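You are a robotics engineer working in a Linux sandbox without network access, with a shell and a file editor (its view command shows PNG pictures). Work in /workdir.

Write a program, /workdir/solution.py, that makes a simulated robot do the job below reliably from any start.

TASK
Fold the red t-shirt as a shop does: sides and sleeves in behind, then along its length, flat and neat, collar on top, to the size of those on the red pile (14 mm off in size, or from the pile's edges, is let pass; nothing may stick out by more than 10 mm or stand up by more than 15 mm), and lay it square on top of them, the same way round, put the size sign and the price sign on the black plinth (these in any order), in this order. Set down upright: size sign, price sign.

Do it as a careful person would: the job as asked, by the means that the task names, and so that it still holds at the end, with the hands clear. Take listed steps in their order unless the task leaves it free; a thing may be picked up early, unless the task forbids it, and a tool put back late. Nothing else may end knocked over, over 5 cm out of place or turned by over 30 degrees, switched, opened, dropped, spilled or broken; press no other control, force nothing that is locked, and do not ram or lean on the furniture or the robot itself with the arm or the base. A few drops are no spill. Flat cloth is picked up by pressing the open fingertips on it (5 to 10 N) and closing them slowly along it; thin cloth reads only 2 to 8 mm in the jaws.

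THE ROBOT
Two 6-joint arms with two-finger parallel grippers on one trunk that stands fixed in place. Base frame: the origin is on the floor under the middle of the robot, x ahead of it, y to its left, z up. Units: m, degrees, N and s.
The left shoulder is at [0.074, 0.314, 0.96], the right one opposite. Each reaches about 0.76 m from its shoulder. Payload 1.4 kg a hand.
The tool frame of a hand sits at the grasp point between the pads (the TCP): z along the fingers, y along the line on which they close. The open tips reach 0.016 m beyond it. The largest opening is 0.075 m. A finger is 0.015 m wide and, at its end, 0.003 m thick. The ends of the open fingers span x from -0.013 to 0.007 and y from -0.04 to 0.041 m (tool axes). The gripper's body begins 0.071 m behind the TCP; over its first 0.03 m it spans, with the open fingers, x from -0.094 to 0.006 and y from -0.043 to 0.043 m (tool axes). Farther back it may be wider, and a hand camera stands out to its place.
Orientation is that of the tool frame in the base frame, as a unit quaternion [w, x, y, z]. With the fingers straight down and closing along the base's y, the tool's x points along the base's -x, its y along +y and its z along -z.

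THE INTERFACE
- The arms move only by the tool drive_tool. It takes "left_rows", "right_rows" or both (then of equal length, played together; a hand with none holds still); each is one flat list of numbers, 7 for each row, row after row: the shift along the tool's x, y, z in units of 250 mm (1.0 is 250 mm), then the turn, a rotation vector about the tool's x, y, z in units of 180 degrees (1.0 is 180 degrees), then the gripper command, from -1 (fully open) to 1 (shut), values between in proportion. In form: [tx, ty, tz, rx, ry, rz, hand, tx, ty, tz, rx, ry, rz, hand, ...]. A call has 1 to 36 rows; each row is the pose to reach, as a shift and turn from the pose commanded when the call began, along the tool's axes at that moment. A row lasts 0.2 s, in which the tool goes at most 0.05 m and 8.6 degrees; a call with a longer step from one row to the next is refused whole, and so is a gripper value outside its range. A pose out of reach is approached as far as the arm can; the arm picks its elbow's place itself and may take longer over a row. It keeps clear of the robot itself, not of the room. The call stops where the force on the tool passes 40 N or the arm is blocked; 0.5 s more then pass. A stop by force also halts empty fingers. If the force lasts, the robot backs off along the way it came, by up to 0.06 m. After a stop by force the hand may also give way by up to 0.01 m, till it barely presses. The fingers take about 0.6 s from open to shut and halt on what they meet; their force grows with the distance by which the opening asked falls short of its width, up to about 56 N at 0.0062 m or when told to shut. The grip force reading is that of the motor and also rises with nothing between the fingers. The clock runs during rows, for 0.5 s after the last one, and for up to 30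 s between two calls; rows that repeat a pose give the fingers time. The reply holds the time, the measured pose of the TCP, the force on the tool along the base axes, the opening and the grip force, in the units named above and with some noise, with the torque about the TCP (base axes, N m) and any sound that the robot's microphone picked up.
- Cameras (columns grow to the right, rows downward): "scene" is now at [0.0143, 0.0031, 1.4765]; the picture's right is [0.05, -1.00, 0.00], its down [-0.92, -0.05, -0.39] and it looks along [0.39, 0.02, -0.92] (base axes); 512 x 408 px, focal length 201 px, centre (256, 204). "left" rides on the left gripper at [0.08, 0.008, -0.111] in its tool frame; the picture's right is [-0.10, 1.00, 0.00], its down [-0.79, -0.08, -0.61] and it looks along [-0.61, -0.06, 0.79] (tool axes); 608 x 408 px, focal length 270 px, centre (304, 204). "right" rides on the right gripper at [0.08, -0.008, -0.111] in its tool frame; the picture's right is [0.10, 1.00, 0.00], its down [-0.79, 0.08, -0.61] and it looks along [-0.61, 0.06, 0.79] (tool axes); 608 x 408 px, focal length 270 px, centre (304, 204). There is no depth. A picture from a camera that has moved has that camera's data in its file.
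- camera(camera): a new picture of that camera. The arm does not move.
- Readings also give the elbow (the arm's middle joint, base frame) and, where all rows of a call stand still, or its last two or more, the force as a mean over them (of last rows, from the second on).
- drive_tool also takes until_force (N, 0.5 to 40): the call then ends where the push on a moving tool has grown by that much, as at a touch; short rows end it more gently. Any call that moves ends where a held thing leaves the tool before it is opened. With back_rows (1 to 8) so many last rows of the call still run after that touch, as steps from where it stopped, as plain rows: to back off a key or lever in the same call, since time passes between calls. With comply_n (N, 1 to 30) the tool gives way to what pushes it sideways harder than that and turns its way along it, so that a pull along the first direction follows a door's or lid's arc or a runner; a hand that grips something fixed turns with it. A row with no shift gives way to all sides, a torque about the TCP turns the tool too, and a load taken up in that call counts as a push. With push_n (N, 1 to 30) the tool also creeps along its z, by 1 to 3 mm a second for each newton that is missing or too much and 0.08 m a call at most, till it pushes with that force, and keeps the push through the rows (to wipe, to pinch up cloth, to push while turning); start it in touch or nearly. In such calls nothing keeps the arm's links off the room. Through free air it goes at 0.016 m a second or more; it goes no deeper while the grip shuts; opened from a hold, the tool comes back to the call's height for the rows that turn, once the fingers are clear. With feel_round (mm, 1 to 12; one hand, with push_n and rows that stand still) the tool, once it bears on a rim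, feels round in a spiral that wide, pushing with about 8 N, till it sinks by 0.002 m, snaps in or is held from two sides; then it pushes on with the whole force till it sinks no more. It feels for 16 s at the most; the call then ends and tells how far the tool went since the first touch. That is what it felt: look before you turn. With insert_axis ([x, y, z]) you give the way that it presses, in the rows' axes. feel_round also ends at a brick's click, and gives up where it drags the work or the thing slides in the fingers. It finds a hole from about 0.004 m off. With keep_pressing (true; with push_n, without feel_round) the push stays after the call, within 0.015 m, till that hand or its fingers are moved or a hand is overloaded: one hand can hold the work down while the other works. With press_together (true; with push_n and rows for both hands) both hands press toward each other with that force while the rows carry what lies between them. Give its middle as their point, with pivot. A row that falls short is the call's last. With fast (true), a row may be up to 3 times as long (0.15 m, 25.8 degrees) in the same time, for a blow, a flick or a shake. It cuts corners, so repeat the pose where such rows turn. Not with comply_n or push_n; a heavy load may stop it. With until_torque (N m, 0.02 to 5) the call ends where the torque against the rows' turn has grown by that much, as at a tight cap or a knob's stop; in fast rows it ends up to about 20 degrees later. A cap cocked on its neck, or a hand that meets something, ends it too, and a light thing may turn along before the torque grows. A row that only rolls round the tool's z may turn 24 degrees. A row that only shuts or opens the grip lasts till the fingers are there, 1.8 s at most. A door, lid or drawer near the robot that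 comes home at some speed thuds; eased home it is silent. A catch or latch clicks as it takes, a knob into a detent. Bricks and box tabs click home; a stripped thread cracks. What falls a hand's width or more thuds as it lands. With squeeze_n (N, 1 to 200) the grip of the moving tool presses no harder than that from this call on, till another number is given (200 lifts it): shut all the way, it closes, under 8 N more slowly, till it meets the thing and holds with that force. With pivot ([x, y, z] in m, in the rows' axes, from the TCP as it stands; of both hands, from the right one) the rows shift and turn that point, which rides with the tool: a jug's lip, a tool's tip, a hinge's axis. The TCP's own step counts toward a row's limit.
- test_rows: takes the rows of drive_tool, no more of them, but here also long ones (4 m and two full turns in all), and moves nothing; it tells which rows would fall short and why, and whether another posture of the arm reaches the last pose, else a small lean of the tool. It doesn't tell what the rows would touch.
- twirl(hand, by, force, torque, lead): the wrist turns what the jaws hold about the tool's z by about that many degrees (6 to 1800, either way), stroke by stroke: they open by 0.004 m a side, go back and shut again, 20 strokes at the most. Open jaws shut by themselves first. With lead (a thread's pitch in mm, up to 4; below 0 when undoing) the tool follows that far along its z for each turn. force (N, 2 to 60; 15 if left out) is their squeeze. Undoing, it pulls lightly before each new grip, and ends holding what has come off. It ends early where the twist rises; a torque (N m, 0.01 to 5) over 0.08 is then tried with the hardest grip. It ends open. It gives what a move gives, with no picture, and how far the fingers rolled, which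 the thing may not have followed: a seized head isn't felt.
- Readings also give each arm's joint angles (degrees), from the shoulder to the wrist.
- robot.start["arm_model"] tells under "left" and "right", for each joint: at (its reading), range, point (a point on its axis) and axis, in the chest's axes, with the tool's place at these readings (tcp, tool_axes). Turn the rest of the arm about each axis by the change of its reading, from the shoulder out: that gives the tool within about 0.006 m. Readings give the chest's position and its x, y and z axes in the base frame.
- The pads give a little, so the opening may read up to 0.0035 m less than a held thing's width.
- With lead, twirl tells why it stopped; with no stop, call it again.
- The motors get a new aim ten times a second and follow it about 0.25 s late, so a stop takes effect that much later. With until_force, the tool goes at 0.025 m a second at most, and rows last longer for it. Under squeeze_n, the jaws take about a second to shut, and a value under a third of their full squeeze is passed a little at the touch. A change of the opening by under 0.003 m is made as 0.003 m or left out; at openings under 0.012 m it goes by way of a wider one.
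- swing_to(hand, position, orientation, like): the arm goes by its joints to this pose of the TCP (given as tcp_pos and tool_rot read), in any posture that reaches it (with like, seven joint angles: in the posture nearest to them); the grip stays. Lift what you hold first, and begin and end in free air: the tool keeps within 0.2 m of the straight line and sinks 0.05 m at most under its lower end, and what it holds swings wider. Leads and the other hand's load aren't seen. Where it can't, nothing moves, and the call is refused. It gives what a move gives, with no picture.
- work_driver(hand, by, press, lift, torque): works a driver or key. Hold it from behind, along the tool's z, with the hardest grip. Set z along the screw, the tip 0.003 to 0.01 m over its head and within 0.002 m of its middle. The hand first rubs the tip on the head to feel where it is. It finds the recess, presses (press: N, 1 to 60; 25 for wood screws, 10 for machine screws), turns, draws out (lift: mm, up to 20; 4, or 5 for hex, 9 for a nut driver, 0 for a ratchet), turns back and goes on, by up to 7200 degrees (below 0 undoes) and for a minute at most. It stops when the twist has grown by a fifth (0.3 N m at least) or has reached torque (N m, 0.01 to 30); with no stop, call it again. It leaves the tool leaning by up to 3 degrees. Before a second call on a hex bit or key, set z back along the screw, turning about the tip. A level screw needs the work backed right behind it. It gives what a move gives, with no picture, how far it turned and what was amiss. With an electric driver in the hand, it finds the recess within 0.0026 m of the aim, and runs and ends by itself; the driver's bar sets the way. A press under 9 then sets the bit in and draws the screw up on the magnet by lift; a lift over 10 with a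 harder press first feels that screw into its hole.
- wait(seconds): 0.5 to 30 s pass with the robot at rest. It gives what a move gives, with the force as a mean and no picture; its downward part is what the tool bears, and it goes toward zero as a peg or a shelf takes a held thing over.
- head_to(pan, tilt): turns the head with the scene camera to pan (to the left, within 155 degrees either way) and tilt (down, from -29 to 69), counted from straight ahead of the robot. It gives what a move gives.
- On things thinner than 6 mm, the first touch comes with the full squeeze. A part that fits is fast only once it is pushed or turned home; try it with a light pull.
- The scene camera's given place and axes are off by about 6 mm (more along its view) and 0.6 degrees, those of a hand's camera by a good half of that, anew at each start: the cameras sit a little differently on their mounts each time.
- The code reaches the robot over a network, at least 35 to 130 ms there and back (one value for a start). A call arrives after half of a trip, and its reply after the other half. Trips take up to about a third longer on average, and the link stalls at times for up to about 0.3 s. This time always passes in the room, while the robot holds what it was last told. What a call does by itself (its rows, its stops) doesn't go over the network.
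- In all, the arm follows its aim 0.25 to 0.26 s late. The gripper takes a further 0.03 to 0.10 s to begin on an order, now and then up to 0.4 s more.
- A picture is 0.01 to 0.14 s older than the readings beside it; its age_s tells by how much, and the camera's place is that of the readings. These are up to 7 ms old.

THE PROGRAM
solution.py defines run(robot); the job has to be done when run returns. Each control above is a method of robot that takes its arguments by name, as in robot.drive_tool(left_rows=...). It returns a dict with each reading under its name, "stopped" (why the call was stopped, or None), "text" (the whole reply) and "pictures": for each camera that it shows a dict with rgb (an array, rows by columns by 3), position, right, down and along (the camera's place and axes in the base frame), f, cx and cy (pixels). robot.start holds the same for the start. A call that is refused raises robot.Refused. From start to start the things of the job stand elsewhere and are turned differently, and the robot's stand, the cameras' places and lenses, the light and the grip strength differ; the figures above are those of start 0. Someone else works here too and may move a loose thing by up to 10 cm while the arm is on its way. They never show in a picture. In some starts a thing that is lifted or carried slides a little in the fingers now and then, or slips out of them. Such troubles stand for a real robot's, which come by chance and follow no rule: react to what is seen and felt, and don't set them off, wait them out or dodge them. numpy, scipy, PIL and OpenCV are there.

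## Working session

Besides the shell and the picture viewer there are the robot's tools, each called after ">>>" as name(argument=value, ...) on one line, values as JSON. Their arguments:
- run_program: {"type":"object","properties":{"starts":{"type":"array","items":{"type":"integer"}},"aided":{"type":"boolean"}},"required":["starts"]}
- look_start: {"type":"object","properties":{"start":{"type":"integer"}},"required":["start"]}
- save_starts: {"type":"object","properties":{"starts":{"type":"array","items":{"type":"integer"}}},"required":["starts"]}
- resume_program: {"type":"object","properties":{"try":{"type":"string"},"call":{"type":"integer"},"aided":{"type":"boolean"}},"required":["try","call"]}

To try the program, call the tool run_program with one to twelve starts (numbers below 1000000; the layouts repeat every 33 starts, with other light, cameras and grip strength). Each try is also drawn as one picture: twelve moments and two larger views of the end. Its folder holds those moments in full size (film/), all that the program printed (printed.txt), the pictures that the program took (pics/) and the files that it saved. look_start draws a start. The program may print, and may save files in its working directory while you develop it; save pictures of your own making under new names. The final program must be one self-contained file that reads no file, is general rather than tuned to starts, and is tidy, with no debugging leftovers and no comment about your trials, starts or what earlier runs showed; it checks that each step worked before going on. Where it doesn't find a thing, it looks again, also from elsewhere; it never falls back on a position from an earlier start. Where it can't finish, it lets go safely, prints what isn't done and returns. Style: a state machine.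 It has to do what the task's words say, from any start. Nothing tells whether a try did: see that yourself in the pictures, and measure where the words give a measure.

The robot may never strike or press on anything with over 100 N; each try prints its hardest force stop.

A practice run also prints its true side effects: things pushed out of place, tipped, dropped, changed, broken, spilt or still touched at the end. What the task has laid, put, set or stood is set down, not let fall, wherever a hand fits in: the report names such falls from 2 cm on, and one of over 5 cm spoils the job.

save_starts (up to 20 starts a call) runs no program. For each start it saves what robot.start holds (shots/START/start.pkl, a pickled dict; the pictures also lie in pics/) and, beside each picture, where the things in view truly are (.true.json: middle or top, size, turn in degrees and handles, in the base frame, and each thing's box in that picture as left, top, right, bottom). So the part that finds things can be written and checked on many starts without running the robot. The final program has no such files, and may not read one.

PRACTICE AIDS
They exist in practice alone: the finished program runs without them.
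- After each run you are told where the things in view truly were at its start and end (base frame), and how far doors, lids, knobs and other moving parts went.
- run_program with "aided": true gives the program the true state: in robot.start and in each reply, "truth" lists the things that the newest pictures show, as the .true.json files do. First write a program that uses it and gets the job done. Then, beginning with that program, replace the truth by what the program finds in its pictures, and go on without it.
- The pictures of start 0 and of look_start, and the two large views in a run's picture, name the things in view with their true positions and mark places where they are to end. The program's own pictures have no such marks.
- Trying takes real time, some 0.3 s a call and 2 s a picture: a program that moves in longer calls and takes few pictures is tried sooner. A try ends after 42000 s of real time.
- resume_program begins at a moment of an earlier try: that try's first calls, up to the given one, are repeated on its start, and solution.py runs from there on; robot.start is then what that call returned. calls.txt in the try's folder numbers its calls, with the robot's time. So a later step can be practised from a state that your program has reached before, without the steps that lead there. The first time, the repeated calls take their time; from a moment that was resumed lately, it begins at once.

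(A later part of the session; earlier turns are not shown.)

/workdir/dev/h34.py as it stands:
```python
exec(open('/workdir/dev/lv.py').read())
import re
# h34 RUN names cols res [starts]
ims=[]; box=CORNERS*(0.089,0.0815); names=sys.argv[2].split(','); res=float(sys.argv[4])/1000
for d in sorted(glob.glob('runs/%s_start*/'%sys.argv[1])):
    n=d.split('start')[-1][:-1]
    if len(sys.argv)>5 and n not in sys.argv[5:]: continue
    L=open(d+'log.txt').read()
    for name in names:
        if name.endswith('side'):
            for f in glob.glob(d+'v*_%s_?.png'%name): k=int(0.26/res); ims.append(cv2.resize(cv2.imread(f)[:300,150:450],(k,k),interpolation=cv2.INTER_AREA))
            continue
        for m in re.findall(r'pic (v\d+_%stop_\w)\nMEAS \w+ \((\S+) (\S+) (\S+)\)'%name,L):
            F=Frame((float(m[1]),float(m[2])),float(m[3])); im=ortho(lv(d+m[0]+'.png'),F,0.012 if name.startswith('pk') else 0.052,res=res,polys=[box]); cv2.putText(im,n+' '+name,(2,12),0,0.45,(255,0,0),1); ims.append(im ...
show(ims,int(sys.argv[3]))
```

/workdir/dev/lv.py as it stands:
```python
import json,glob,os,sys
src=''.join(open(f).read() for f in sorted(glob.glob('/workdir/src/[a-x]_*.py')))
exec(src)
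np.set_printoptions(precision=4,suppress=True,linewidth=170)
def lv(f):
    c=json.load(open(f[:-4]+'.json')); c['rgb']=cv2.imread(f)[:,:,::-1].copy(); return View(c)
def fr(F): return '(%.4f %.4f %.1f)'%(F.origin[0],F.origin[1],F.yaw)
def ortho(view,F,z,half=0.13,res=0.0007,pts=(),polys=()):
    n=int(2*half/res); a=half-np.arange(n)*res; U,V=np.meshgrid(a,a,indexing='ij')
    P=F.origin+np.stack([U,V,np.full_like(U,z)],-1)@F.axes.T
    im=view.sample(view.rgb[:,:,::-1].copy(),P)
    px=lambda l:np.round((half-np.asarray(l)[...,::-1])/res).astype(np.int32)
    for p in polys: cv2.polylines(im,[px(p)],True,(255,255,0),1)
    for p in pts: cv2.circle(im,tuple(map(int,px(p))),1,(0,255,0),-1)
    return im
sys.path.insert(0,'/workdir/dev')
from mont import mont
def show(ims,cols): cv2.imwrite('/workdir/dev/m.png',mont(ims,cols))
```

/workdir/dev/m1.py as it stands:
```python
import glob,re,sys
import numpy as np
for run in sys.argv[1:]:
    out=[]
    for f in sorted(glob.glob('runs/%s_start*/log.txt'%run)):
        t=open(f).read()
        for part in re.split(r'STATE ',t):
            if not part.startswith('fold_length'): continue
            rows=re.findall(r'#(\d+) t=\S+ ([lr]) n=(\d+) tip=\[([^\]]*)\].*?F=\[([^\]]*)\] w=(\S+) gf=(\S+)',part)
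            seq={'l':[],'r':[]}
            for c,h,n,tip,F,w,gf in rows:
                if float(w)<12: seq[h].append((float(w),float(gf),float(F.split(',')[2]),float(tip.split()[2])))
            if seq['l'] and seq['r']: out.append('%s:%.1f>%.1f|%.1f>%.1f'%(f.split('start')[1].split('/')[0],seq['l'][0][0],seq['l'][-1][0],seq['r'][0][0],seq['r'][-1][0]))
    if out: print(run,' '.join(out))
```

>>> run_program(starts=[4202,4205,4208,4211,4214,4217,4220,4223,4226,4229,4232,4201], aided=true)

```text
start 4202: the program ran to its end; ended at 557 s after 277 calls; force stops 0; side effects: none; picture: runs/113_start4202/film.png
truly, at the start (base frame, m): red t-shirt middle [0.54, 0.092, 0.742], its own corners (two of the hem, then the upper outer ends) [[0.4, -0.086, 0.742], [0.329, 0.174, 0.745], [0.57, 0.317, 0.743], [0.68, -0.087, 0.743]], the middle of its top edge [0.696, 0.134, 0.742], 100% lying open; size sign middle [0.467, 0.385, 0.761], turned 73.0 degrees; black plinth top [0.365, -0.29, 0.755], turned -90.0 degrees; price sign middle [0.544, 0.45, 0.761], turned 165.0 degrees; folded red t-shirt middle [0.571, -0.276, 0.77], turned -86.0 degrees; folded red t-shirt middle [0.569, -0.272, 0.75], turned -89.0 degrees
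truly, at the end (base frame, m): red t-shirt middle [0.54, -0.268, 0.791], its own corners (two of the hem, then the upper outer ends) [[0.605, -0.256, 0.79], [0.61, -0.307, 0.791], [0.564, -0.229, 0.794], [0.547, -0.3, 0.789]], the middle of its top edge [0.626, -0.28, 0.783], 29% lying open; size sign middle [0.36, -0.327, 0.776], turned -90.0 degrees; black plinth top [0.365, -0.29, 0.755], turned -90.0 degrees; price sign middle [0.36, -0.244, 0.776], turned 89.0 degrees
The job is done.

start 4205: the program ran to its end; ended at 676 s after 330 calls; force stops 0; side effects: none; picture: runs/113_start4205/film.png
truly, at the start (base frame, m): red t-shirt middle [0.523, -0.073, 0.742], its own corners (two of the hem, then the upper outer ends) [[0.335, -0.2, 0.742], [0.346, 0.069, 0.745], [0.619, 0.132, 0.743], [0.601, -0.286, 0.743]], the middle of its top edge [0.683, -0.08, 0.742], 100% lying open; size sign middle [0.335, 0.18, 0.761], turned 16.0 degrees; black plinth top [0.365, -0.44, 0.755], turned -90.0 degrees; price sign middle [0.546, 0.223, 0.761], turned -72.0 degrees; folded red t-shirt middle [0.573, -0.435, 0.77], turned -75.0 degrees; folded red t-shirt middle [0.57, -0.427, 0.75], turned -77.0 degrees
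truly, at the end (base frame, m): red t-shirt middle [0.557, -0.438, 0.791], its own corners (two of the hem, then the upper outer ends) [[0.615, -0.41, 0.789], [0.622, -0.458, 0.79], [0.58, -0.39, 0.794], [0.563, -0.474, 0.789]], the middle of its top edge [0.638, -0.443, 0.782], 27% lying open; size sign middle [0.369, -0.482, 0.776], turned -90.0 degrees; black plinth top [0.365, -0.44, 0.755], turned -90.0 degrees; price sign middle [0.368, -0.4, 0.776], turned -90.0 degrees
The job is done.

start 4208: the program ran to its end; ended at 649 s after 320 calls; force stops 0; side effects: none; picture: runs/113_start4208/film.png
truly, at the start (base frame, m): red t-shirt middle [0.494, -0.016, 0.742], its own corners (two of the hem, then the upper outer ends) [[0.335, -0.178, 0.742], [0.293, 0.088, 0.745], [0.548, 0.204, 0.743], [0.613, -0.209, 0.743]], the middle of its top edge [0.652, 0.008, 0.742], 100% lying open; size sign middle [0.37, 0.314, 0.761], turned 51.0 degrees; black plinth top [0.315, -0.39, 0.755], turned -90.0 degrees; price sign middle [0.467, 0.331, 0.761], turned 165.0 degrees
truly, at the end (base frame, m): red t-shirt middle [0.565, -0.343, 0.791], its own corners (two of the hem, then the upper outer ends) [[0.619, -0.34, 0.788], [0.629, -0.373, 0.79], [0.589, -0.289, 0.793], [0.594, -0.383, 0.79]], the middle of its top edge [0.654, -0.358, 0.784], 28% lying open; size sign middle [0.308, -0.426, 0.776], turned -91.0 degrees; black plinth top [0.315, -0.39, 0.755], turned -90.0 degrees; price sign middle [0.308, -0.342, 0.776], turned 89.0 degrees
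The job is done.

start 4211: the program ran to its end; ended at 698 s after 345 calls; force stops 0; side effects: none; picture: runs/113_start4211/film.png
truly, at the start (base frame, m): red t-shirt middle [0.543, -0.04, 0.742], its own corners (two of the hem, then the upper outer ends) [[0.353, -0.165, 0.742], [0.368, 0.104, 0.745], [0.642, 0.164, 0.743], [0.619, -0.254, 0.743]], the middle of its top edge [0.703, -0.049, 0.742], 100% lying open; size sign middle [0.423, 0.208, 0.761], turned -69.0 degrees; black plinth top [0.415, -0.49, 0.755], turned -90.0 degrees; price sign middle [0.506, 0.129, 0.761], turned -42.0 degrees
truly, at the end (base frame, m): red t-shirt middle [0.677, -0.449, 0.791], its own corners (two of the hem, then the upper outer ends) [[0.736, -0.447, 0.79], [0.728, -0.477, 0.789], [0.716, -0.418, 0.794], [0.696, -0.506, 0.79]], the middle of its top edge [0.754, -0.464, 0.782], 29% lying open; size sign middle [0.408, -0.452, 0.776], turned -88.0 degrees; black plinth top [0.415, -0.49, 0.755], turned -90.0 degrees; price sign middle [0.41, -0.537, 0.776], turned -90.0 degrees
place_signs: the sign is no longer under the fingers
The job is done.

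start 4214: the program ran to its end; ended at 673 s after 335 calls; force stops 0; side effects: none; picture: runs/113_start4214/film.png
truly, at the start (base frame, m): red t-shirt middle [0.458, -0.104, 0.742], its own corners (two of the hem, then the upper outer ends) [[0.282, -0.247, 0.742], [0.269, 0.022, 0.745], [0.535, 0.109, 0.743], [0.555, -0.309, 0.743]], the middle of its top edge [0.618, -0.096, 0.742], 100% lying open; size sign middle [0.339, 0.4, 0.761], turned -74.0 degrees; black plinth top [0.265, -0.44, 0.755], turned -90.0 degrees; price sign middle [0.273, 0.266, 0.761], turned -132.0 degrees; folded red t-shirt middle [0.434, -0.483, 0.77], turned -118.0 degrees; folded red t-shirt middle [0.431, -0.479, 0.75], turned -121.0 degrees
truly, at the end (base frame, m): red t-shirt middle [0.406, -0.475, 0.791], its own corners (two of the hem, then the upper outer ends) [[0.463, -0.486, 0.79], [0.448, -0.542, 0.79], [0.437, -0.432, 0.794], [0.414, -0.512, 0.785]], the middle of its top edge [0.485, -0.513, 0.783], 30% lying open; size sign middle [0.26, -0.398, 0.776], turned -90.0 degrees; black plinth top [0.265, -0.44, 0.755], turned -90.0 degrees; price sign middle [0.261, -0.485, 0.776], turned 90.0 degrees; folded red t-shirt middle [0.415, -0.475, 0.77], turned -117.0 degrees; folded red t-shirt middle [0.411, -0.481, 0.75], turned -115.0 degrees
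place_signs: the sign is no longer under the fingers
The job is done.

start 4217: the program ran to its end; ended at 711 s after 330 calls; force stops 0; side effects: none; picture: runs/113_start4217/film.png
truly, at the start (base frame, m): red t-shirt middle [0.438, -0.089, 0.742], its own corners (two of the hem, then the upper outer ends) [[0.24, -0.197, 0.742], [0.277, 0.07, 0.745], [0.554, 0.106, 0.743], [0.497, -0.308, 0.743]], the middle of its top edge [0.598, -0.111, 0.742], 100% lying open; size sign middle [0.375, 0.162, 0.761], turned -49.0 degrees; black plinth top [0.265, -0.49, 0.755], turned -90.0 degrees; price sign middle [0.565, 0.149, 0.761], turned 113.0 degrees; folded red t-shirt middle [0.442, -0.471, 0.77], turned -123.0 degrees; folded red t-shirt middle [0.44, -0.465, 0.75], turned -126.0 degrees
truly, at the end (base frame, m): red t-shirt middle [0.409, -0.457, 0.791], its own corners (two of the hem, then the upper outer ends) [[0.461, -0.478, 0.788], [0.451, -0.517, 0.79], [0.448, -0.41, 0.793], [0.425, -0.496, 0.787]], the middle of its top edge [0.481, -0.495, 0.782], 29% lying open; size sign middle [0.252, -0.536, 0.776], turned -90.0 degrees; black plinth top [0.265, -0.49, 0.755], turned -90.0 degrees; price sign middle [0.263, -0.448, 0.776], turned 90.0 degrees; folded red t-shirt middle [0.419, -0.459, 0.77], turned -118.0 degrees; folded red t-shirt middle [0.416, -0.465, 0.75], turned -116.0 degrees
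The job is done.

start 4220: the program ran to its end; ended at 626 s after 304 calls; force stops 0; side effects: none; picture: runs/113_start4220/film.png
truly, at the start (base frame, m): red t-shirt middle [0.433, 0.02, 0.742], its own corners (two of the hem, then the upper outer ends) [[0.256, -0.122, 0.742], [0.245, 0.147, 0.745], [0.512, 0.233, 0.743], [0.529, -0.185, 0.743]], the middle of its top edge [0.593, 0.027, 0.742], 100% lying open; size sign middle [0.266, 0.31, 0.761], turned 3.0 degrees; black plinth top [0.265, -0.39, 0.755], turned -90.0 degrees; price sign middle [0.389, 0.278, 0.761], turned 78.0 degrees; folded red t-shirt middle [0.46, -0.44, 0.77], turned -112.0 degrees; folded red t-shirt middle [0.457, -0.44, 0.75], turned -114.0 degrees
truly, at the end (base frame, m): red t-shirt middle [0.444, -0.429, 0.792], its own corners (two of the hem, then the upper outer ends) [[0.506, -0.439, 0.792], [0.492, -0.454, 0.789], [0.488, -0.405, 0.794], [0.431, -0.458, 0.789]], the middle of its top edge [0.527, -0.467, 0.785], 29% lying open; size sign middle [0.267, -0.438, 0.776], turned -90.0 degrees; black plinth top [0.265, -0.39, 0.755], turned -90.0 degrees; price sign middle [0.266, -0.349, 0.776], turned -91.0 degrees; folded red t-shirt middle [0.45, -0.432, 0.77], turned -112.0 degrees; folded red t-shirt middle [0.448, -0.443, 0.75], turned -111.0 degrees
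The job is done.

start 4223: the program ran to its end; ended at 564 s after 277 calls; force stops 0; side effects: none; picture: runs/113_start4223/film.png
truly, at the start (base frame, m): red t-shirt middle [0.52, 0.085, 0.742], its own corners (two of the hem, then the upper outer ends) [[0.317, -0.017, 0.742], [0.363, 0.248, 0.745], [0.641, 0.276, 0.743], [0.571, -0.136, 0.743]], the middle of its top edge [0.678, 0.058, 0.742], 100% lying open; size sign middle [0.317, 0.37, 0.761], turned 116.0 degrees; black plinth top [0.315, -0.29, 0.755], turned -90.0 degrees; price sign middle [0.5, 0.466, 0.761], turned -26.0 degrees; folded red t-shirt middle [0.501, -0.23, 0.77], turned -77.0 degrees; folded red t-shirt middle [0.498, -0.222, 0.75], turned -80.0 degrees
truly, at the end (base frame, m): red t-shirt middle [0.501, -0.23, 0.791], its own corners (two of the hem, then the upper outer ends) [[0.555, -0.19, 0.79], [0.571, -0.254, 0.79], [0.528, -0.182, 0.794], [0.52, -0.28, 0.79]], the middle of its top edge [0.585, -0.221, 0.782], 28% lying open; size sign middle [0.323, -0.337, 0.776], turned 92.0 degrees; black plinth top [0.315, -0.29, 0.755], turned -90.0 degrees; price sign middle [0.32, -0.252, 0.776], turned -87.0 degrees
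The job is done.

start 4226: the program ran to its end; ended at 600 s after 293 calls; force stops 0; side effects: none; picture: runs/113_start4226/film.png
truly, at the start (base frame, m): red t-shirt middle [0.473, 0.026, 0.742], its own corners (two of the hem, then the upper outer ends) [[0.303, -0.124, 0.742], [0.279, 0.144, 0.745], [0.541, 0.243, 0.743], [0.579, -0.174, 0.743]], the middle of its top edge [0.633, 0.041, 0.742], 100% lying open; size sign middle [0.25, 0.457, 0.761], turned -86.0 degrees; black plinth top [0.265, -0.34, 0.755], turned -90.0 degrees; price sign middle [0.262, 0.312, 0.761], turned 153.0 degrees; folded red t-shirt middle [0.518, -0.334, 0.77], turned -97.0 degrees; folded red t-shirt middle [0.515, -0.337, 0.75], turned -99.0 degrees
truly, at the end (base frame, m): red t-shirt middle [0.51, -0.334, 0.791], its own corners (two of the hem, then the upper outer ends) [[0.57, -0.328, 0.79], [0.564, -0.363, 0.789], [0.546, -0.301, 0.794], [0.515, -0.368, 0.789]], the middle of its top edge [0.6, -0.344, 0.782], 29% lying open; size sign middle [0.262, -0.302, 0.776], turned 90.0 degrees; black plinth top [0.265, -0.34, 0.755], turned -90.0 degrees; price sign middle [0.264, -0.386, 0.776], turned 91.0 degrees
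The job is done.

start 4229: the program ran to its end; ended at 634 s after 307 calls; force stops 0; side effects: none; picture: runs/113_start4229/film.png
truly, at the start (base frame, m): red t-shirt middle [0.512, 0.01, 0.742], its own corners (two of the hem, then the upper outer ends) [[0.347, -0.146, 0.742], [0.315, 0.122, 0.745], [0.573, 0.228, 0.743], [0.624, -0.187, 0.743]], the middle of its top edge [0.671, 0.03, 0.742], 100% lying open; size sign middle [0.466, 0.455, 0.761], turned -97.0 degrees; black plinth top [0.365, -0.34, 0.755], turned -90.0 degrees; price sign middle [0.373, 0.26, 0.761], turned -153.0 degrees
truly, at the end (base frame, m): red t-shirt middle [0.559, -0.304, 0.791], its own corners (two of the hem, then the upper outer ends) [[0.618, -0.293, 0.79], [0.616, -0.333, 0.79], [0.583, -0.258, 0.794], [0.572, -0.335, 0.788]], the middle of its top edge [0.648, -0.302, 0.783], 29% lying open; size sign middle [0.361, -0.299, 0.776], turned 90.0 degrees; black plinth top [0.365, -0.34, 0.755], turned -90.0 degrees; price sign middle [0.36, -0.385, 0.776], turned 91.0 degrees
The job is done.

start 4232: the program ran to its end; ended at 746 s after 348 calls; force stops 0; side effects: none; picture: runs/113_start4232/film.png
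truly, at the start (base frame, m): red t-shirt middle [0.545, -0.064, 0.742], its own corners (two of the hem, then the upper outer ends) [[0.355, -0.188, 0.742], [0.371, 0.08, 0.745], [0.644, 0.139, 0.743], [0.62, -0.278, 0.743]], the middle of its top edge [0.705, -0.074, 0.742], 100% lying open; size sign middle [0.438, 0.274, 0.761], turned -99.0 degrees; black plinth top [0.415, -0.44, 0.755], turned -90.0 degrees; price sign middle [0.478, 0.122, 0.761], turned 170.0 degrees; folded red t-shirt middle [0.567, -0.526, 0.77], turned -110.0 degrees; folded red t-shirt middle [0.564, -0.527, 0.75], turned -113.0 degrees
truly, at the end (base frame, m): red t-shirt middle [0.566, -0.52, 0.791], its own corners (two of the hem, then the upper outer ends) [[0.625, -0.521, 0.789], [0.619, -0.567, 0.789], [0.602, -0.49, 0.794], [0.566, -0.555, 0.788]], the middle of its top edge [0.643, -0.552, 0.782], 29% lying open; size sign middle [0.419, -0.48, 0.776], turned 91.0 degrees; black plinth top [0.415, -0.44, 0.755], turned -90.0 degrees; price sign middle [0.416, -0.393, 0.776], turned 91.0 degrees; folded red t-shirt middle [0.569, -0.523, 0.77], turned -107.0 degrees; folded red t-shirt middle [0.566, -0.533, 0.75], turned -105.0 degrees
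The job is done.

start 4201: the program ran to its end; ended at 643 s after 313 calls; force stops 0; side effects: none; picture: runs/113_start4201/film.png
truly, at the start (base frame, m): red t-shirt middle [0.46, 0.024, 0.742], its own corners (two of the hem, then the upper outer ends) [[0.278, -0.111, 0.742], [0.277, 0.158, 0.745], [0.547, 0.233, 0.743], [0.548, -0.185, 0.743]], the middle of its top edge [0.62, 0.024, 0.742], 100% lying open; size sign middle [0.38, 0.393, 0.761], turned 164.0 degrees; black plinth top [0.315, -0.44, 0.755], turned -90.0 degrees; price sign middle [0.589, 0.198, 0.761], turned -84.0 degrees
truly, at the end (base frame, m): red t-shirt middle [0.537, -0.393, 0.791], its own corners (two of the hem, then the upper outer ends) [[0.6, -0.398, 0.791], [0.591, -0.449, 0.789], [0.572, -0.36, 0.794], [0.551, -0.428, 0.785]], the middle of its top edge [0.62, -0.416, 0.782], 28% lying open; size sign middle [0.312, -0.395, 0.776], turned 90.0 degrees; black plinth top [0.315, -0.44, 0.755], turned -90.0 degrees; price sign middle [0.313, -0.481, 0.776], turned -89.0 degrees
The job is done.
```

```bash
cd /workdir && R=$(ls runs | tail -1 | cut -c1-3); python3 dev/m1.py $R; python3 dev/m4.py $R; python3 dev/h34.py $R pk,final 6 0.8
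```

```text
113 4201:4.0>3.6|3.6>3.4 4202:3.2>2.9|3.6>3.6 4205:3.6>3.2|3.6>3.6 4208:3.6>3.2|3.2>2.9 4211:3.8>3.5|2.8>2.8 4214:3.6>3.4|3.7>3.6 4217:3.5>3.2|3.8>3.5 4220:3.9>3.3|3.7>3.5 4223:3.7>3.4|3.1>3.1 4226:2.4>2.4|3.0>2.7 4229:3.6>3.3|3.0>3.0 4232:3.3>3.0|3.3>3.0
113
  size0        173.5 [176. 172. 175. 171. 182. 166. 172. 169. 174. 175. 173. 174.]
  size1        172.5 [174. 173. 167. 169. 181. 169. 171. 172. 174. 170. 176. 173.]
  measpk       213.5 [214. 214. 217. 213. 213. 183. 183. 192. 218. 214. 216. 194.]
  laid         189.0 [193. 187. 184. 193. 202. 183. 183. 184. 190. 188. 198. 193.]
  final        185.5 [185. 185. 182. 189. 213. 175. 173. 181. 186. 186. 192. 190.]
  neck-c        92.9 [94. 91. 94. 92. 95. 91. 92. 92. 94. 91. 93. 93.]
  neck-hem      32.6 [28. 24. 33. 32. 39. 30. 33. 34. 34. 32. 33. 31.]
  lu:neck-c     93.0 [93. 90. 94. 93. 94. 91. 92. 93. 95. 92. 93. 93.]
  neck-hem      32.3 [29. 23. 32. 33. 38. 30. 32. 35. 35. 33. 33. 31.]
  end:neck-c    86.1 [86. 86. 80. 90. 78. 87. 81. 91. 84. 91. 89. 82.]
  neck-hem      22.1 [22. 19. 18. 30. 22. 27. 22. 33. 22. 33. 31. 22.]
```

View /workdir/dev/m.png

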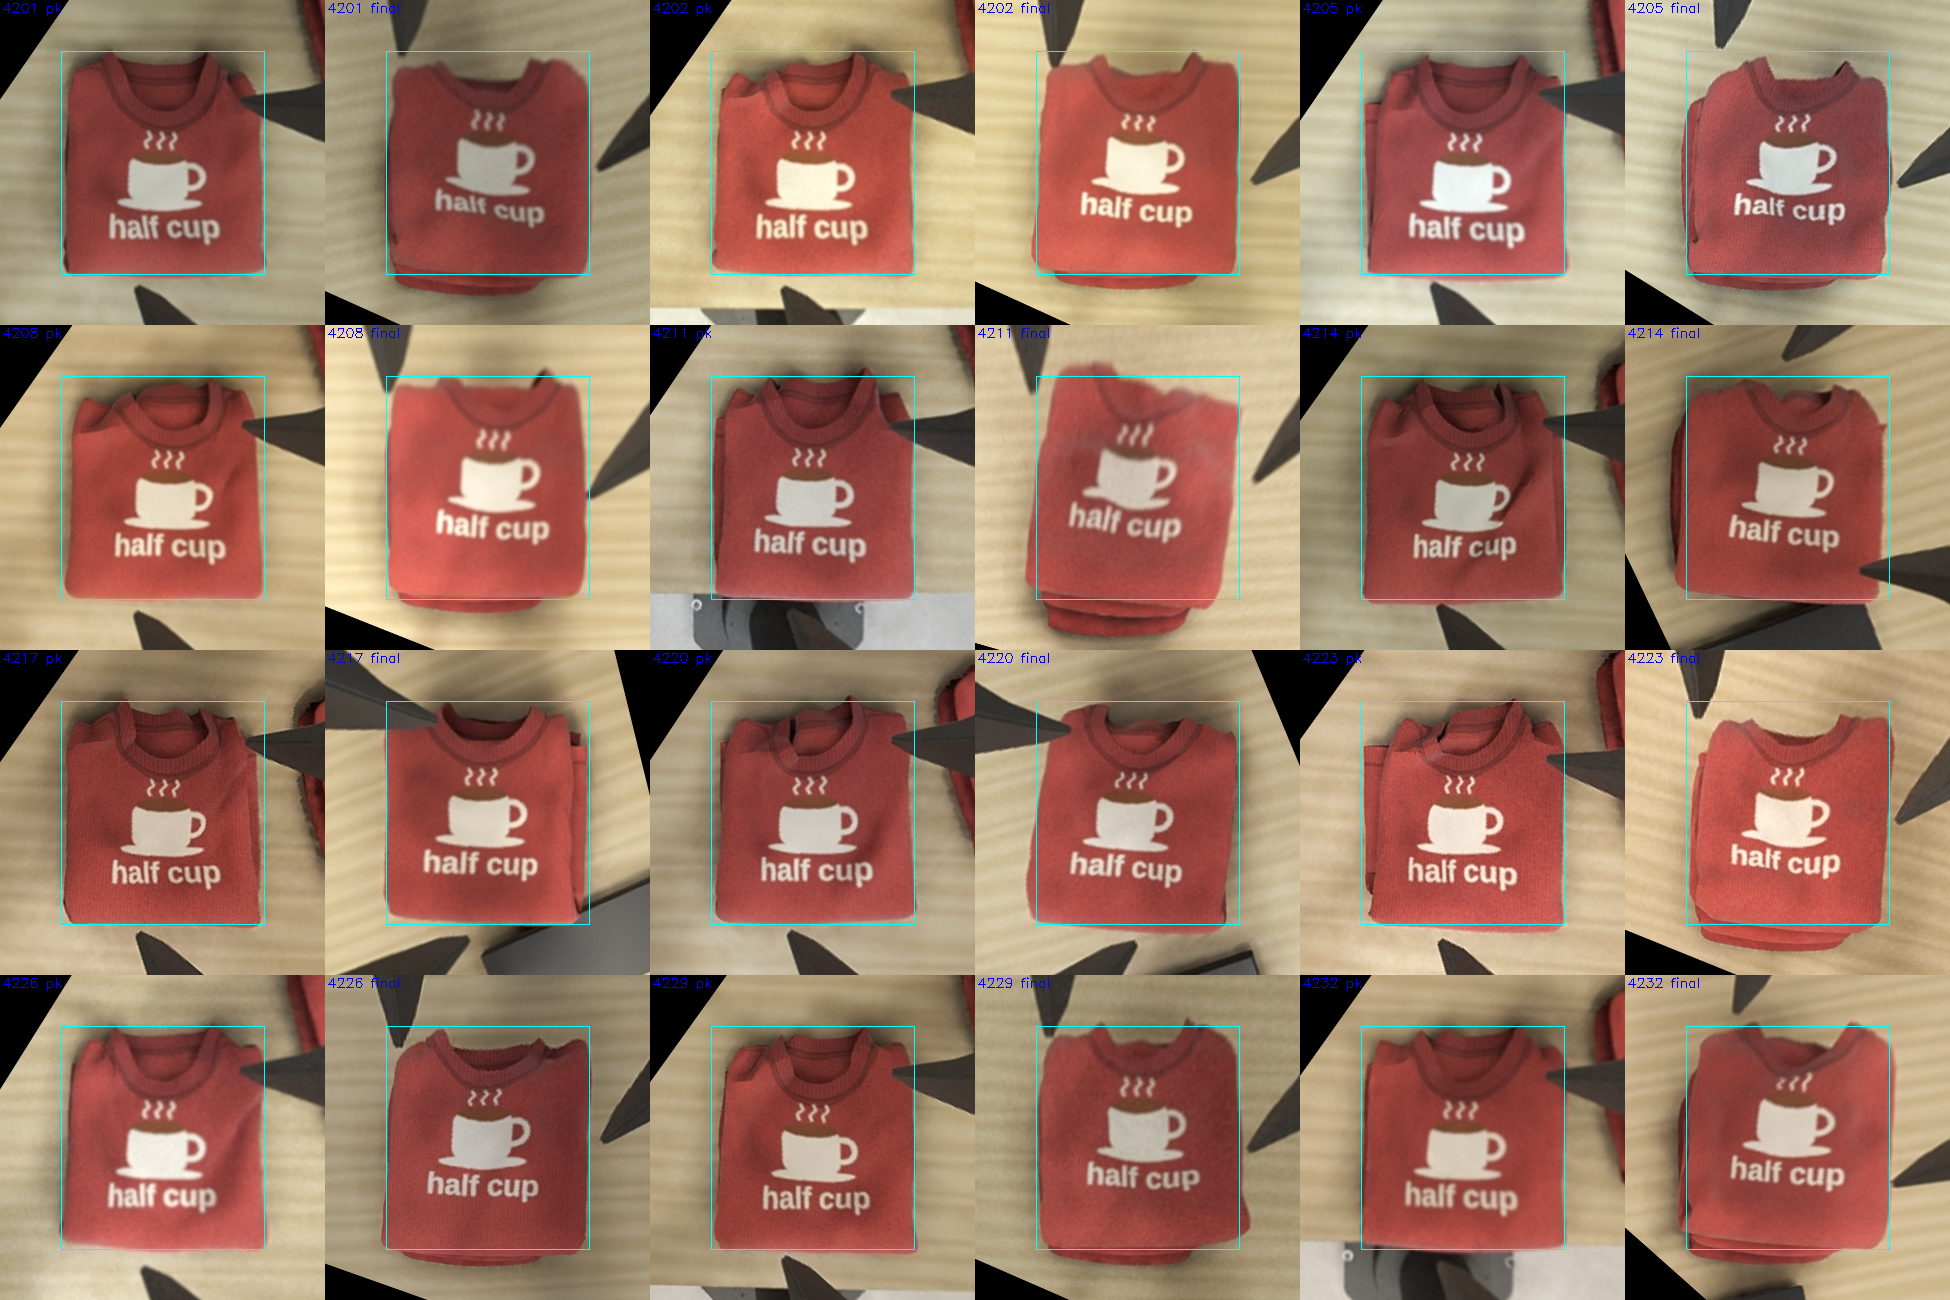

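```bash
cd /workdir && python3 dev/final.py && cp solution.py old/final_d.py && wc solution.py && sed -n 1,420p solution.py
```

```text
1687 lines
 1686 10429 85010 solution.py
"""Folds the red t-shirt, lays it on the red pile and stands the two signs on the black plinth.

The hands and cameras are first calibrated on the open shirt. It takes both hands to lay the folded shirt down flat, so
the pile is slid to where both reach it, and back afterwards. The state machine is the class Job at the end.
"""

import copy
import itertools

import cv2
import numpy as np
from scipy import ndimage, optimize, spatial
from scipy.spatial.transform import Rotation

# ---------------------------------------------------------------- geometry

HANDS = ("left", "right")
SIGN = {"left": 1, "right": -1}
UP = np.array([0.0, 0.0, 1.0])
TABLE = 0.74  # height of the table top in the calibrated frame
TIP = np.array([0.003, 0.0, 0.016])  # middle of the fingertips, tool frame
FULL_OPEN = 0.075
HAND_CAMERA = np.array([0.08, 0.0, -0.111])
HAND_BULK = np.array([*itertools.product((-0.094, -0.044, 0.006), (-0.055, 0, 0.055), (-0.071, -0.1)),
                      *itertools.product((0.055, 0.08, 0.105), (-0.025, 0, 0.025), (-0.086, -0.111, -0.136))])
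FINGER_SECTIONS = ((0.016, 0, 0.006), (-0.01, -0.02, 0.012), (-0.04, -0.042, 0.022))  # z, least x and thickness
UPPER_ARM, FOREARM, WRIST, HAND, FINGER_OFFSET = 0.264, 0.2522, 0.074, 0.1663, 0.044
ELBOW_OFFSET = 13.76
JOINT_RANGES = (147, 117, 174, 88, 87, 118)
SAFE_RANGES = (140, 112, 168, 81, 75, 113)  # these leave room for what the calibration adds


class Failed(Exception):
    """A step did not work."""


def vec(*values):
    return np.array(values, float)


def unit(v):
    return v / np.linalg.norm(v)


def wrap(angle, period=360):
    return (angle + period / 2) % period - period / 2


def bearing(v):
    return np.degrees(np.arctan2(v[1], v[0]))


def turn(axis, degrees):
    return Rotation.from_euler(axis, degrees, degrees=True).as_matrix()


def exp_turn(rotvec):
    return Rotation.from_rotvec(rotvec).as_matrix()


def log_turn(matrix):
    return Rotation.from_matrix(matrix).as_rotvec()


def attitude(yaw, tilt=0.0, side=0.0):
    """Fingers down and closing across the heading `yaw`, leaning ahead by `tilt` and to the left by `side`."""
    return turn("z", yaw) @ turn("y", -tilt) @ turn("x", side) @ np.diag([-1.0, 1.0, -1.0])


class Frame:
    """A place and a heading on the table: u runs along the heading, v to its left."""

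    def __init__(self, origin, yaw):
        self.origin = vec(origin[0], origin[1], TABLE)
        self.yaw = yaw
        self.axes = turn("z", yaw)

    def at(self, u, v, z=0.0):
        return self.origin + self.axes @ vec(u, v, z)

    def local(self, points):
        return (np.asarray(points)[..., :2] - self.origin[:2]) @ self.axes[:2, :2]

    def world(self, points):
        return np.asarray(points) @ self.axes[:2, :2].T + self.origin[:2]

    def moved(self, u, v, yaw=0.0):
        return Frame(self.at(u, v), self.yaw + yaw)

    def towards(self, other, share):
        return Frame(self.origin + (other.origin - self.origin) * share, self.yaw + (other.yaw - self.yaw) * share)

    def distance(self, other):
        return np.linalg.norm(other.origin - self.origin)

    def way_to(self, other):
        """The frames from this one to the other, in small steps."""
        count = int(max(self.distance(other) / 0.02, abs(other.yaw - self.yaw) / 6)) + 2
        return [self.towards(other, share) for share in np.linspace(0, 1, count)]


def arm_base(hand):
    return vec(0.06, 0.3 * SIGN[hand], 0.9602)


class Posture:
    """The arm's elbow-up posture for a pose of the TCP."""

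    def __init__(self, hand, pos, rot):
        self.pos, self.rot, self.base = pos, rot, arm_base(hand)
        fingers = rot[:, 2]
        self.cuff = pos - HAND * fingers - FINGER_OFFSET * rot[:, 0]
        swing = bearing(self.cuff - self.base)
        out, self.across, _ = turn("z", swing).T
        pitch = np.arctan2(fingers[2], fingers @ out)
        link = out * np.cos(pitch) + UP * np.sin(pitch)
        self.wrist = self.cuff - WRIST * link
        self.shoulder = self.base + 0.02 * out
        ahead, above = (self.wrist - self.shoulder) @ out, self.wrist[2] - self.shoulder[2]
        span = np.hypot(ahead, above)
        bend = np.arccos(np.clip((span**2 - UPPER_ARM**2 - FOREARM**2) / (2 * UPPER_ARM * FOREARM), -1, 1))
        rise = np.arctan2(above, ahead) + np.arctan2(FOREARM * np.sin(bend), UPPER_ARM + FOREARM * np.cos(bend))
        self.elbow = self.shoulder + UPPER_ARM * (out * np.cos(rise) + UP * np.sin(rise))
        self.pivot = np.cross(self.across, link)
        roll = np.arctan2(rot[:, 0] @ np.cross(fingers, self.pivot), rot[:, 0] @ self.pivot)
        sway = np.arcsin(np.clip(fingers @ self.across, -1, 1))
        lean, fold = 90 - np.degrees(rise), np.degrees(bend) + ELBOW_OFFSET
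        self.joints = vec(swing, lean, fold, 90 - lean - fold - np.degrees(pitch), np.degrees(sway), np.degrees(roll))
        self.slack = UPPER_ARM + FOREARM - span

    def reachable(self, slack, ranges=SAFE_RANGES):
        return self.slack >= slack and bool(np.all(np.abs(self.joints) <= ranges))

    def error_model(self):
        """How the true pose (shift, turn) follows from joint offsets, sag under gravity and a shift of the base."""
        axes = np.array([UP, self.across, self.across, self.across, -self.pivot, self.rot[:, 2]])
        points = np.array([self.base, self.shoulder, self.elbow, self.wrist, self.cuff, self.cuff])
        jacobian = np.vstack([np.cross(axes, self.pos - points).T, axes.T])
        centres = [(self.shoulder + self.elbow) / 2, (self.elbow + self.wrist) / 2, (self.wrist + self.cuff) / 2,
                   self.cuff + 0.06 * self.rot[:, 2]]
        masses = (1.3, 1.0, 0.45, 1.1)
        load = [sum(m * axes[j] @ np.cross(c - points[j], -9.8 * UP) for c, m in zip(centres[j - 1:], masses[j - 1:]))
                for j in range(1, 5)]
        return np.hstack([jacobian, jacobian[:, 1:5] * load / (10, 5, 1, 0.3), np.eye(6)[:, :3]])


def forward(hand, joints):
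    """The pose of the TCP for the joint angles of a Posture."""
    swing, lean, fold, pitch, sway, roll = joints
    rot = turn("z", swing)
    pos = arm_base(hand) + 0.02 * rot[:, 0]
    for angle, length in ((lean, UPPER_ARM), (fold - ELBOW_OFFSET, FOREARM), (pitch + ELBOW_OFFSET, WRIST)):
        rot = rot @ turn("y", angle)
        pos = pos + length * rot[:, 2]
    rot = rot @ turn("x", -sway) @ turn("z", roll)
    return pos + rot @ vec(FINGER_OFFSET, 0, HAND), rot


def reachable(hand, tip, rot, slack):
    return Posture(hand, tip - rot @ TIP, rot).reachable(slack)


def lean_to_reach(hand, tip, rot, axis=None, most=50, slack=0.014):
    """`rot` leaned as little as needed to reach `tip`: about `axis`, or else straight away from the shoulder."""
    away = np.cross(unit((tip - arm_base(hand)) * (1, 1, 0)), UP)
    axis = away if axis is None else axis * np.sign(axis @ away)
    for angle in np.radians(np.arange(0, most + 0.1, 0.5)):
        leaned = exp_turn(axis * angle) @ rot
        if reachable(hand, tip, leaned, slack):
            return leaned
    raise Failed(f"the {hand} hand can't reach {np.round(tip, 2)}")


def least_tilt(hand, tip, yaw, slack=0.016):
    for tilt in range(48):
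        if reachable(hand, tip, attitude(yaw, tilt), slack):
            return tilt
    raise Failed(f"the {hand} hand can't reach {np.round(tip, 2)}")


def mirrored(half, other_half=None):
    """A closed outline from its left half, which is given in millimetres."""
    return np.vstack([half, np.multiply(half if other_half is None else other_half, (1, -1))[::-1]]) / 1000


def hull(points):
    return points[spatial.ConvexHull(points).vertices[::-1]]


def inside(points, polygon):
    """How deep the points lie within a convex polygon whose corners run clockwise."""
    sides = np.roll(polygon, -1, 0) - polygon
    normals = sides[:, ::-1] * (1, -1) / np.linalg.norm(sides, axis=1, keepdims=True)
    return (points[..., :2] @ normals.T - (polygon * normals).sum(1)).min(-1)


def gap(one, other):
    """The room between two convex polygons, below zero where they overlap."""
    return -inside(np.zeros(2), hull((one[:, None] - other).reshape(-1, 2)))


class Block:
    """A thing that stands on the table, or `base` over it."""

    def __init__(self, frame, polygon, top, base=0.0):
        self.frame, self.top, self.base = frame, top, base
        self.outline = hull(frame.world(polygon))


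def keeps_clear(tip, rot, opening, blocks):
    """Whether the hand's body and camera are clear of the table, and they and the fingers clear of the blocks."""
    fingers = [(x, y * (opening / 2 + thickness), z)
               for z, back, thickness in FINGER_SECTIONS for x in (back, 0.008) for y in (-1, 1)]
    points = tip + (np.vstack([HAND_BULK, fingers]) - TIP) @ rot.T
    hits = ((inside(points, block.outline) > -0.006) & (points[:, 2] < TABLE + block.top + 0.006) for block in blocks)
    return points[:len(HAND_BULK), 2].min() > TABLE + 0.008 and not any(hit.any() for hit in hits)


def polygon_offsets(points, polygon):
    """Each point's signed offset from the nearest side of a polygon, that side's normal, and the distance."""
    sides = np.roll(polygon, -1, 0) - polygon
    rel = points[:, None] - polygon
    rel = rel - np.clip((rel * sides).sum(-1) / (sides**2).sum(-1), 0, 1)[..., None] * sides
    nearest = np.linalg.norm(rel, axis=-1).argmin(1)
    rel = rel[np.arange(len(points)), nearest]
    normals = (sides[:, ::-1] * (-1, 1) / np.linalg.norm(sides, axis=1, keepdims=True))[nearest]
    return (rel * normals).sum(1), normals, np.linalg.norm(rel, axis=1)


# ---------------------------------------------------------------- pictures

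class View:
    """A picture and the pose of its camera."""

    def __init__(self, picture):
        self.rgb = np.ascontiguousarray(picture["rgb"])
        self.origin = np.array(picture["position"], float)
        axes = np.column_stack([picture["right"], picture["down"], picture["along"]])
        self.axes = Rotation.from_matrix(axes).as_matrix()
        self.focal = picture["f"]
        self.centre = vec(picture["cx"], picture["cy"]) - 0.5

    def corrected(self, mount, error=np.zeros(6), about=np.zeros(3)):
        """The view with its carrier moved by `error` about a point, and the camera moved by `mount` on it."""
        view = copy.copy(self)
        twist = exp_turn(error[3:])
        axes = twist @ self.axes
        view.origin = about + error[:3] + twist @ (self.origin - about) + axes @ mount[:3]
        view.axes = axes @ exp_turn(mount[3:])
        return view

    def without(self, frame, polygon, top):
        """The view with a thing on the table blacked out."""
        view = copy.copy(self)
        view.rgb = self.rgb.copy()
        for height in np.linspace(0, top, 5):
            outline = np.round(self.project(np.array([frame.at(*p, height) for p in polygon]))).astype(np.int32)
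            cv2.fillPoly(view.rgb, [outline], 0)
            cv2.polylines(view.rgb, [outline], True, 0, 3)
        return view

    def project(self, points):
        local = (points - self.origin) @ self.axes
        return self.centre + self.focal * local[..., :2] / np.maximum(local[..., 2:], 1e-6)

    def rays(self, pixels):
        plane = (np.asarray(pixels, float) - self.centre) / self.focal
        return np.concatenate([plane, np.ones_like(plane[..., :1])], -1) @ self.axes.T

    def lift(self, pixels, height):
        """The points at `height` over the table that the pixels show."""
        rays = self.rays(pixels)
        return self.origin + rays * (TABLE + height - self.origin[2]) / np.minimum(rays[..., 2:], -1e-3)

    def pixels(self):
        return np.moveaxis(np.indices(self.rgb.shape[:2])[::-1], 0, -1)

    def ground(self, height):
        return self.lift(self.pixels(), height)

    def sample(self, image, points):
        pixels = self.project(points).astype(np.float32)
        return cv2.remap(image, pixels[..., 0], pixels[..., 1], cv2.INTER_LINEAR)

    def redness(self):
        rgb = self.rgb.astype(np.float32)
        return (rgb[..., 0] - rgb[..., 1]) / (rgb[..., 0] + rgb[..., 1] + 10)

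    def red_mask(self):
        """Red cloth; the yellow sign is told from it by its lack of blue."""
        rgb = cv2.GaussianBlur(self.rgb, (0, 0), 0.7).astype(np.float32)
        red, green, blue = np.moveaxis(rgb, -1, 0)
        return ((red - green) / (red + green + 10) > 0.25) & (green - blue < red - green)

    def cloth_mask(self):
        """Red cloth with its print, which may reach to the collar."""
        red = self.red_mask()
        return ndimage.binary_fill_holes(red | ndimage.binary_closing(red, np.ones((1, 11))))

    def cloth_edges(self):
        """The border between red cloth and the bare table, to a fraction of a pixel."""
        redness, mask = self.redness(), self.red_mask()
        contours = cv2.findContours(mask.astype(np.uint8), cv2.RETR_EXTERNAL, cv2.CHAIN_APPROX_NONE)[0]
        pixels = np.vstack([np.zeros((0, 2), int)] + [c[:, 0] for c in contours if len(c) > 60])
        smooth = cv2.GaussianBlur(redness, (0, 0), 1.2)
        inward = np.column_stack([cv2.Sobel(smooth, cv2.CV_32F, *d)[pixels[:, 1], pixels[:, 0]]
                                  for d in ((1, 0), (0, 1))])
        inward /= np.linalg.norm(inward, axis=1, keepdims=True) + 1e-9
        line = (pixels[:, None] + np.arange(-5, 5.1, 0.25)[:, None] * inward[:, None]).T[::-1]
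        profile = ndimage.map_coordinates(redness, line, order=1, cval=np.nan)
        bright = ndimage.map_coordinates(self.rgb[..., 0].astype(np.float32), line, order=1)
        low, high = profile[:6].mean(0), profile[-6:].mean(0)
        shift = 5.125 - 0.25 * np.clip((profile - low) / (high - low + 1e-6), 0, 1).sum(0)
        good = (high - low > 0.2) & (np.abs(shift) < 2.5) & (bright[:6].mean(0) > 0.8 * bright[-6:].mean(0))
        return (pixels + shift[:, None] * inward)[good]


def table_grid(step, height, xs=(0.1, 0.9), ys=(-0.8, 0.8)):
    x, y = np.meshgrid(np.arange(*xs, step), np.arange(*ys, step), indexing="ij")
    return np.stack([x, y, np.full_like(x, TABLE + height)], -1)


# Outlines of the t-shirt. They begin at the hem, whose middle is the origin; u runs to the collar.
COLLAR = [(344.4, 54.5), (354.5, 45.7), (345.8, 29.5), (342, 16), (341, 1)]
OPEN_SIDE = [(0, 134.6), (205.6, 133.8), (191, 170), (265, 214), (275, 200), (296.3, 162), (318.3, 114.5)] + COLLAR
FOLDED_SIDE = [(0, 70), (100, 74), (270, 75), (334, 74)] + COLLAR
SHIRT, HALF_FOLDED, STRIP = mirrored(OPEN_SIDE), mirrored(FOLDED_SIDE, OPEN_SIDE), mirrored(FOLDED_SIDE)
HEM_CORNER, _, CUFF_LOW, CUFF_TOP, _, _, SHOULDER = SHIRT[:7]
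CLOTH, FOLD_EDGE = 0.002, 0.005  # how high the outermost line of a flat edge and of a fold lies


def off_cuffs(local):
    return (np.abs(local[:, 1]) < 0.165) | (local[:, 0] > 0.264)


def off_lower_sides(local):
    return (local[:, 0] > 0.15) | (np.abs(local[:, 1]) < 0.04)


def fit_outline(points, frame, polygon, keep=None, scales=(0.01, 0.005, 0.002, 0.002)):
    """Moves `frame` till its polygon lies on the points; also gives how many of them lie on it."""
    for scale in np.repeat(scales, 3):
        local = frame.local(points)
        offset, normal, distance = polygon_offsets(local, polygon)
        weight = (distance < 5 * scale) / (1 + (offset / scale) ** 2) * (keep(local) if keep else 1)
        rows = np.column_stack([normal, normal[:, 1] * local[:, 0] - normal[:, 0] * local[:, 1]])
        step = np.linalg.solve(rows.T @ (rows * weight[:, None]) + np.diag([0.1, 0.1, 0.001]),
                               rows.T @ (weight * offset))
        frame = frame.moved(step[0], step[1], np.degrees(step[2]))
    return frame, int((distance < 0.004).sum())


def match_outline(view, mask, polygon, height, yaws):
    """Where on the table the polygon covers the mask best, and how well."""
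    step = 0.005
    middle = (polygon.min(0) + polygon.max(0)) / 2
    half = int(np.linalg.norm(polygon - middle, axis=1).max() / step) + 6
    grid = table_grid(step, height, xs=(0.0, 1.0))
    seen = view.sample(mask.astype(np.float32), grid)
    best = (0.0, None)
    for yaw in yaws:
        shape = np.zeros((2 * half + 1,) * 2, np.uint8)
        corners = Frame((0, 0), yaw).world(polygon - middle) / step + half
        cv2.fillPoly(shape, [np.round(corners[:, ::-1]).astype(np.int32)], 1)
        kernel = 2.0 * shape - cv2.dilate(shape, np.ones((7, 7)))
        score = cv2.filter2D(seen, -1, kernel.astype(np.float32) / shape.sum(), borderType=cv2.BORDER_CONSTANT)
        if score.max() > best[0]:
            best = (score.max(), Frame(grid[np.unravel_index(score.argmax(), score.shape)], yaw).moved(*-middle))
    return best


def find_open_shirt(view):
    """The frame of the open shirt: origin in the middle of the hem, heading to the collar."""
    score, frame = match_outline(view, view.red_mask(), SHIRT, CLOTH, range(-45, 46, 3))
    if score < 0.75:
        raise Failed("no open red t-shirt in view")
    return fit_outline(view.lift(view.cloth_edges(), CLOTH), frame, SHIRT, off_cuffs)[0]


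# Outlines, around their middles, of the pile and of the t-shirt when it is folded into a package.
WIDTH, LENGTH = 0.163, 0.178
PILE = mirrored([(-90, 55), (-81, 68), (-35, 76), (35, 77), (57, 74), (68, 57), (78, 41), (70, 22)])
PACKAGE = mirrored([(-89, 75), (-40, 80), (20, 78), (73, 70), (81, 44)])
PILE_TOP, PACKAGE_TOP, STACK_TOP = 0.04, 0.024, 0.06


def red_blobs(view):
    """Masks of the red things on the table that are about as large as a folded shirt."""
    labels, count = ndimage.label(view.cloth_mask())
    seen = view.sample(labels.astype(np.float32), table_grid(0.005, 0.02))
    return [labels == k for k in range(1, count + 1) if 0.5 < (seen == k).sum() * 0.005**2 / (WIDTH * LENGTH) < 1.7]


def block_edges(view, frame, polygon, top):
    """The border of a rounded block; on the sides that face the camera it is the foot, on the others the top."""
    pixels = view.cloth_edges()
    local = frame.local(view.lift(pixels, top / 2))
    _, normals, distance = polygon_offsets(local, polygon)
    facing = ((frame.local(view.origin) - local) * normals).sum(1) > 0
    return view.lift(pixels, np.where(facing, 0.008, top - 0.008)[:, None])[distance < 0.03]


def print_place(view, frame, top):
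    """How far ahead of a folded shirt's middle its print lies: below zero if the collar is ahead."""
    local = frame.local(view.ground(top)[view.cloth_mask() & ~view.red_mask()])
    ahead = local[np.abs(local).max(1, initial=0) < LENGTH / 2, 0]
    return ahead.mean() if len(ahead) > 20 else np.inf


def find_block(view, polygon, top, near=None):
    """The frame of a folded shirt or a pile with its collar ahead, the one nearest to `near`."""
    found, yaws = [], (near.yaw if near else 0) + np.arange(-42, 43, 3)
    for blob in red_blobs(view):
        score, frame = match_outline(view, blob, polygon * 1.05, top / 2, yaws)
        if score > 0.6 and print_place(view, frame, top) < (0.04 if near else 0):
            found.append((score, frame))
    if not found:
        raise Failed("no folded red t-shirt in view")
    frame = max(found, key=lambda match: match[0] if near is None else -match[1].distance(near))[1]
    for _ in range(4):
```

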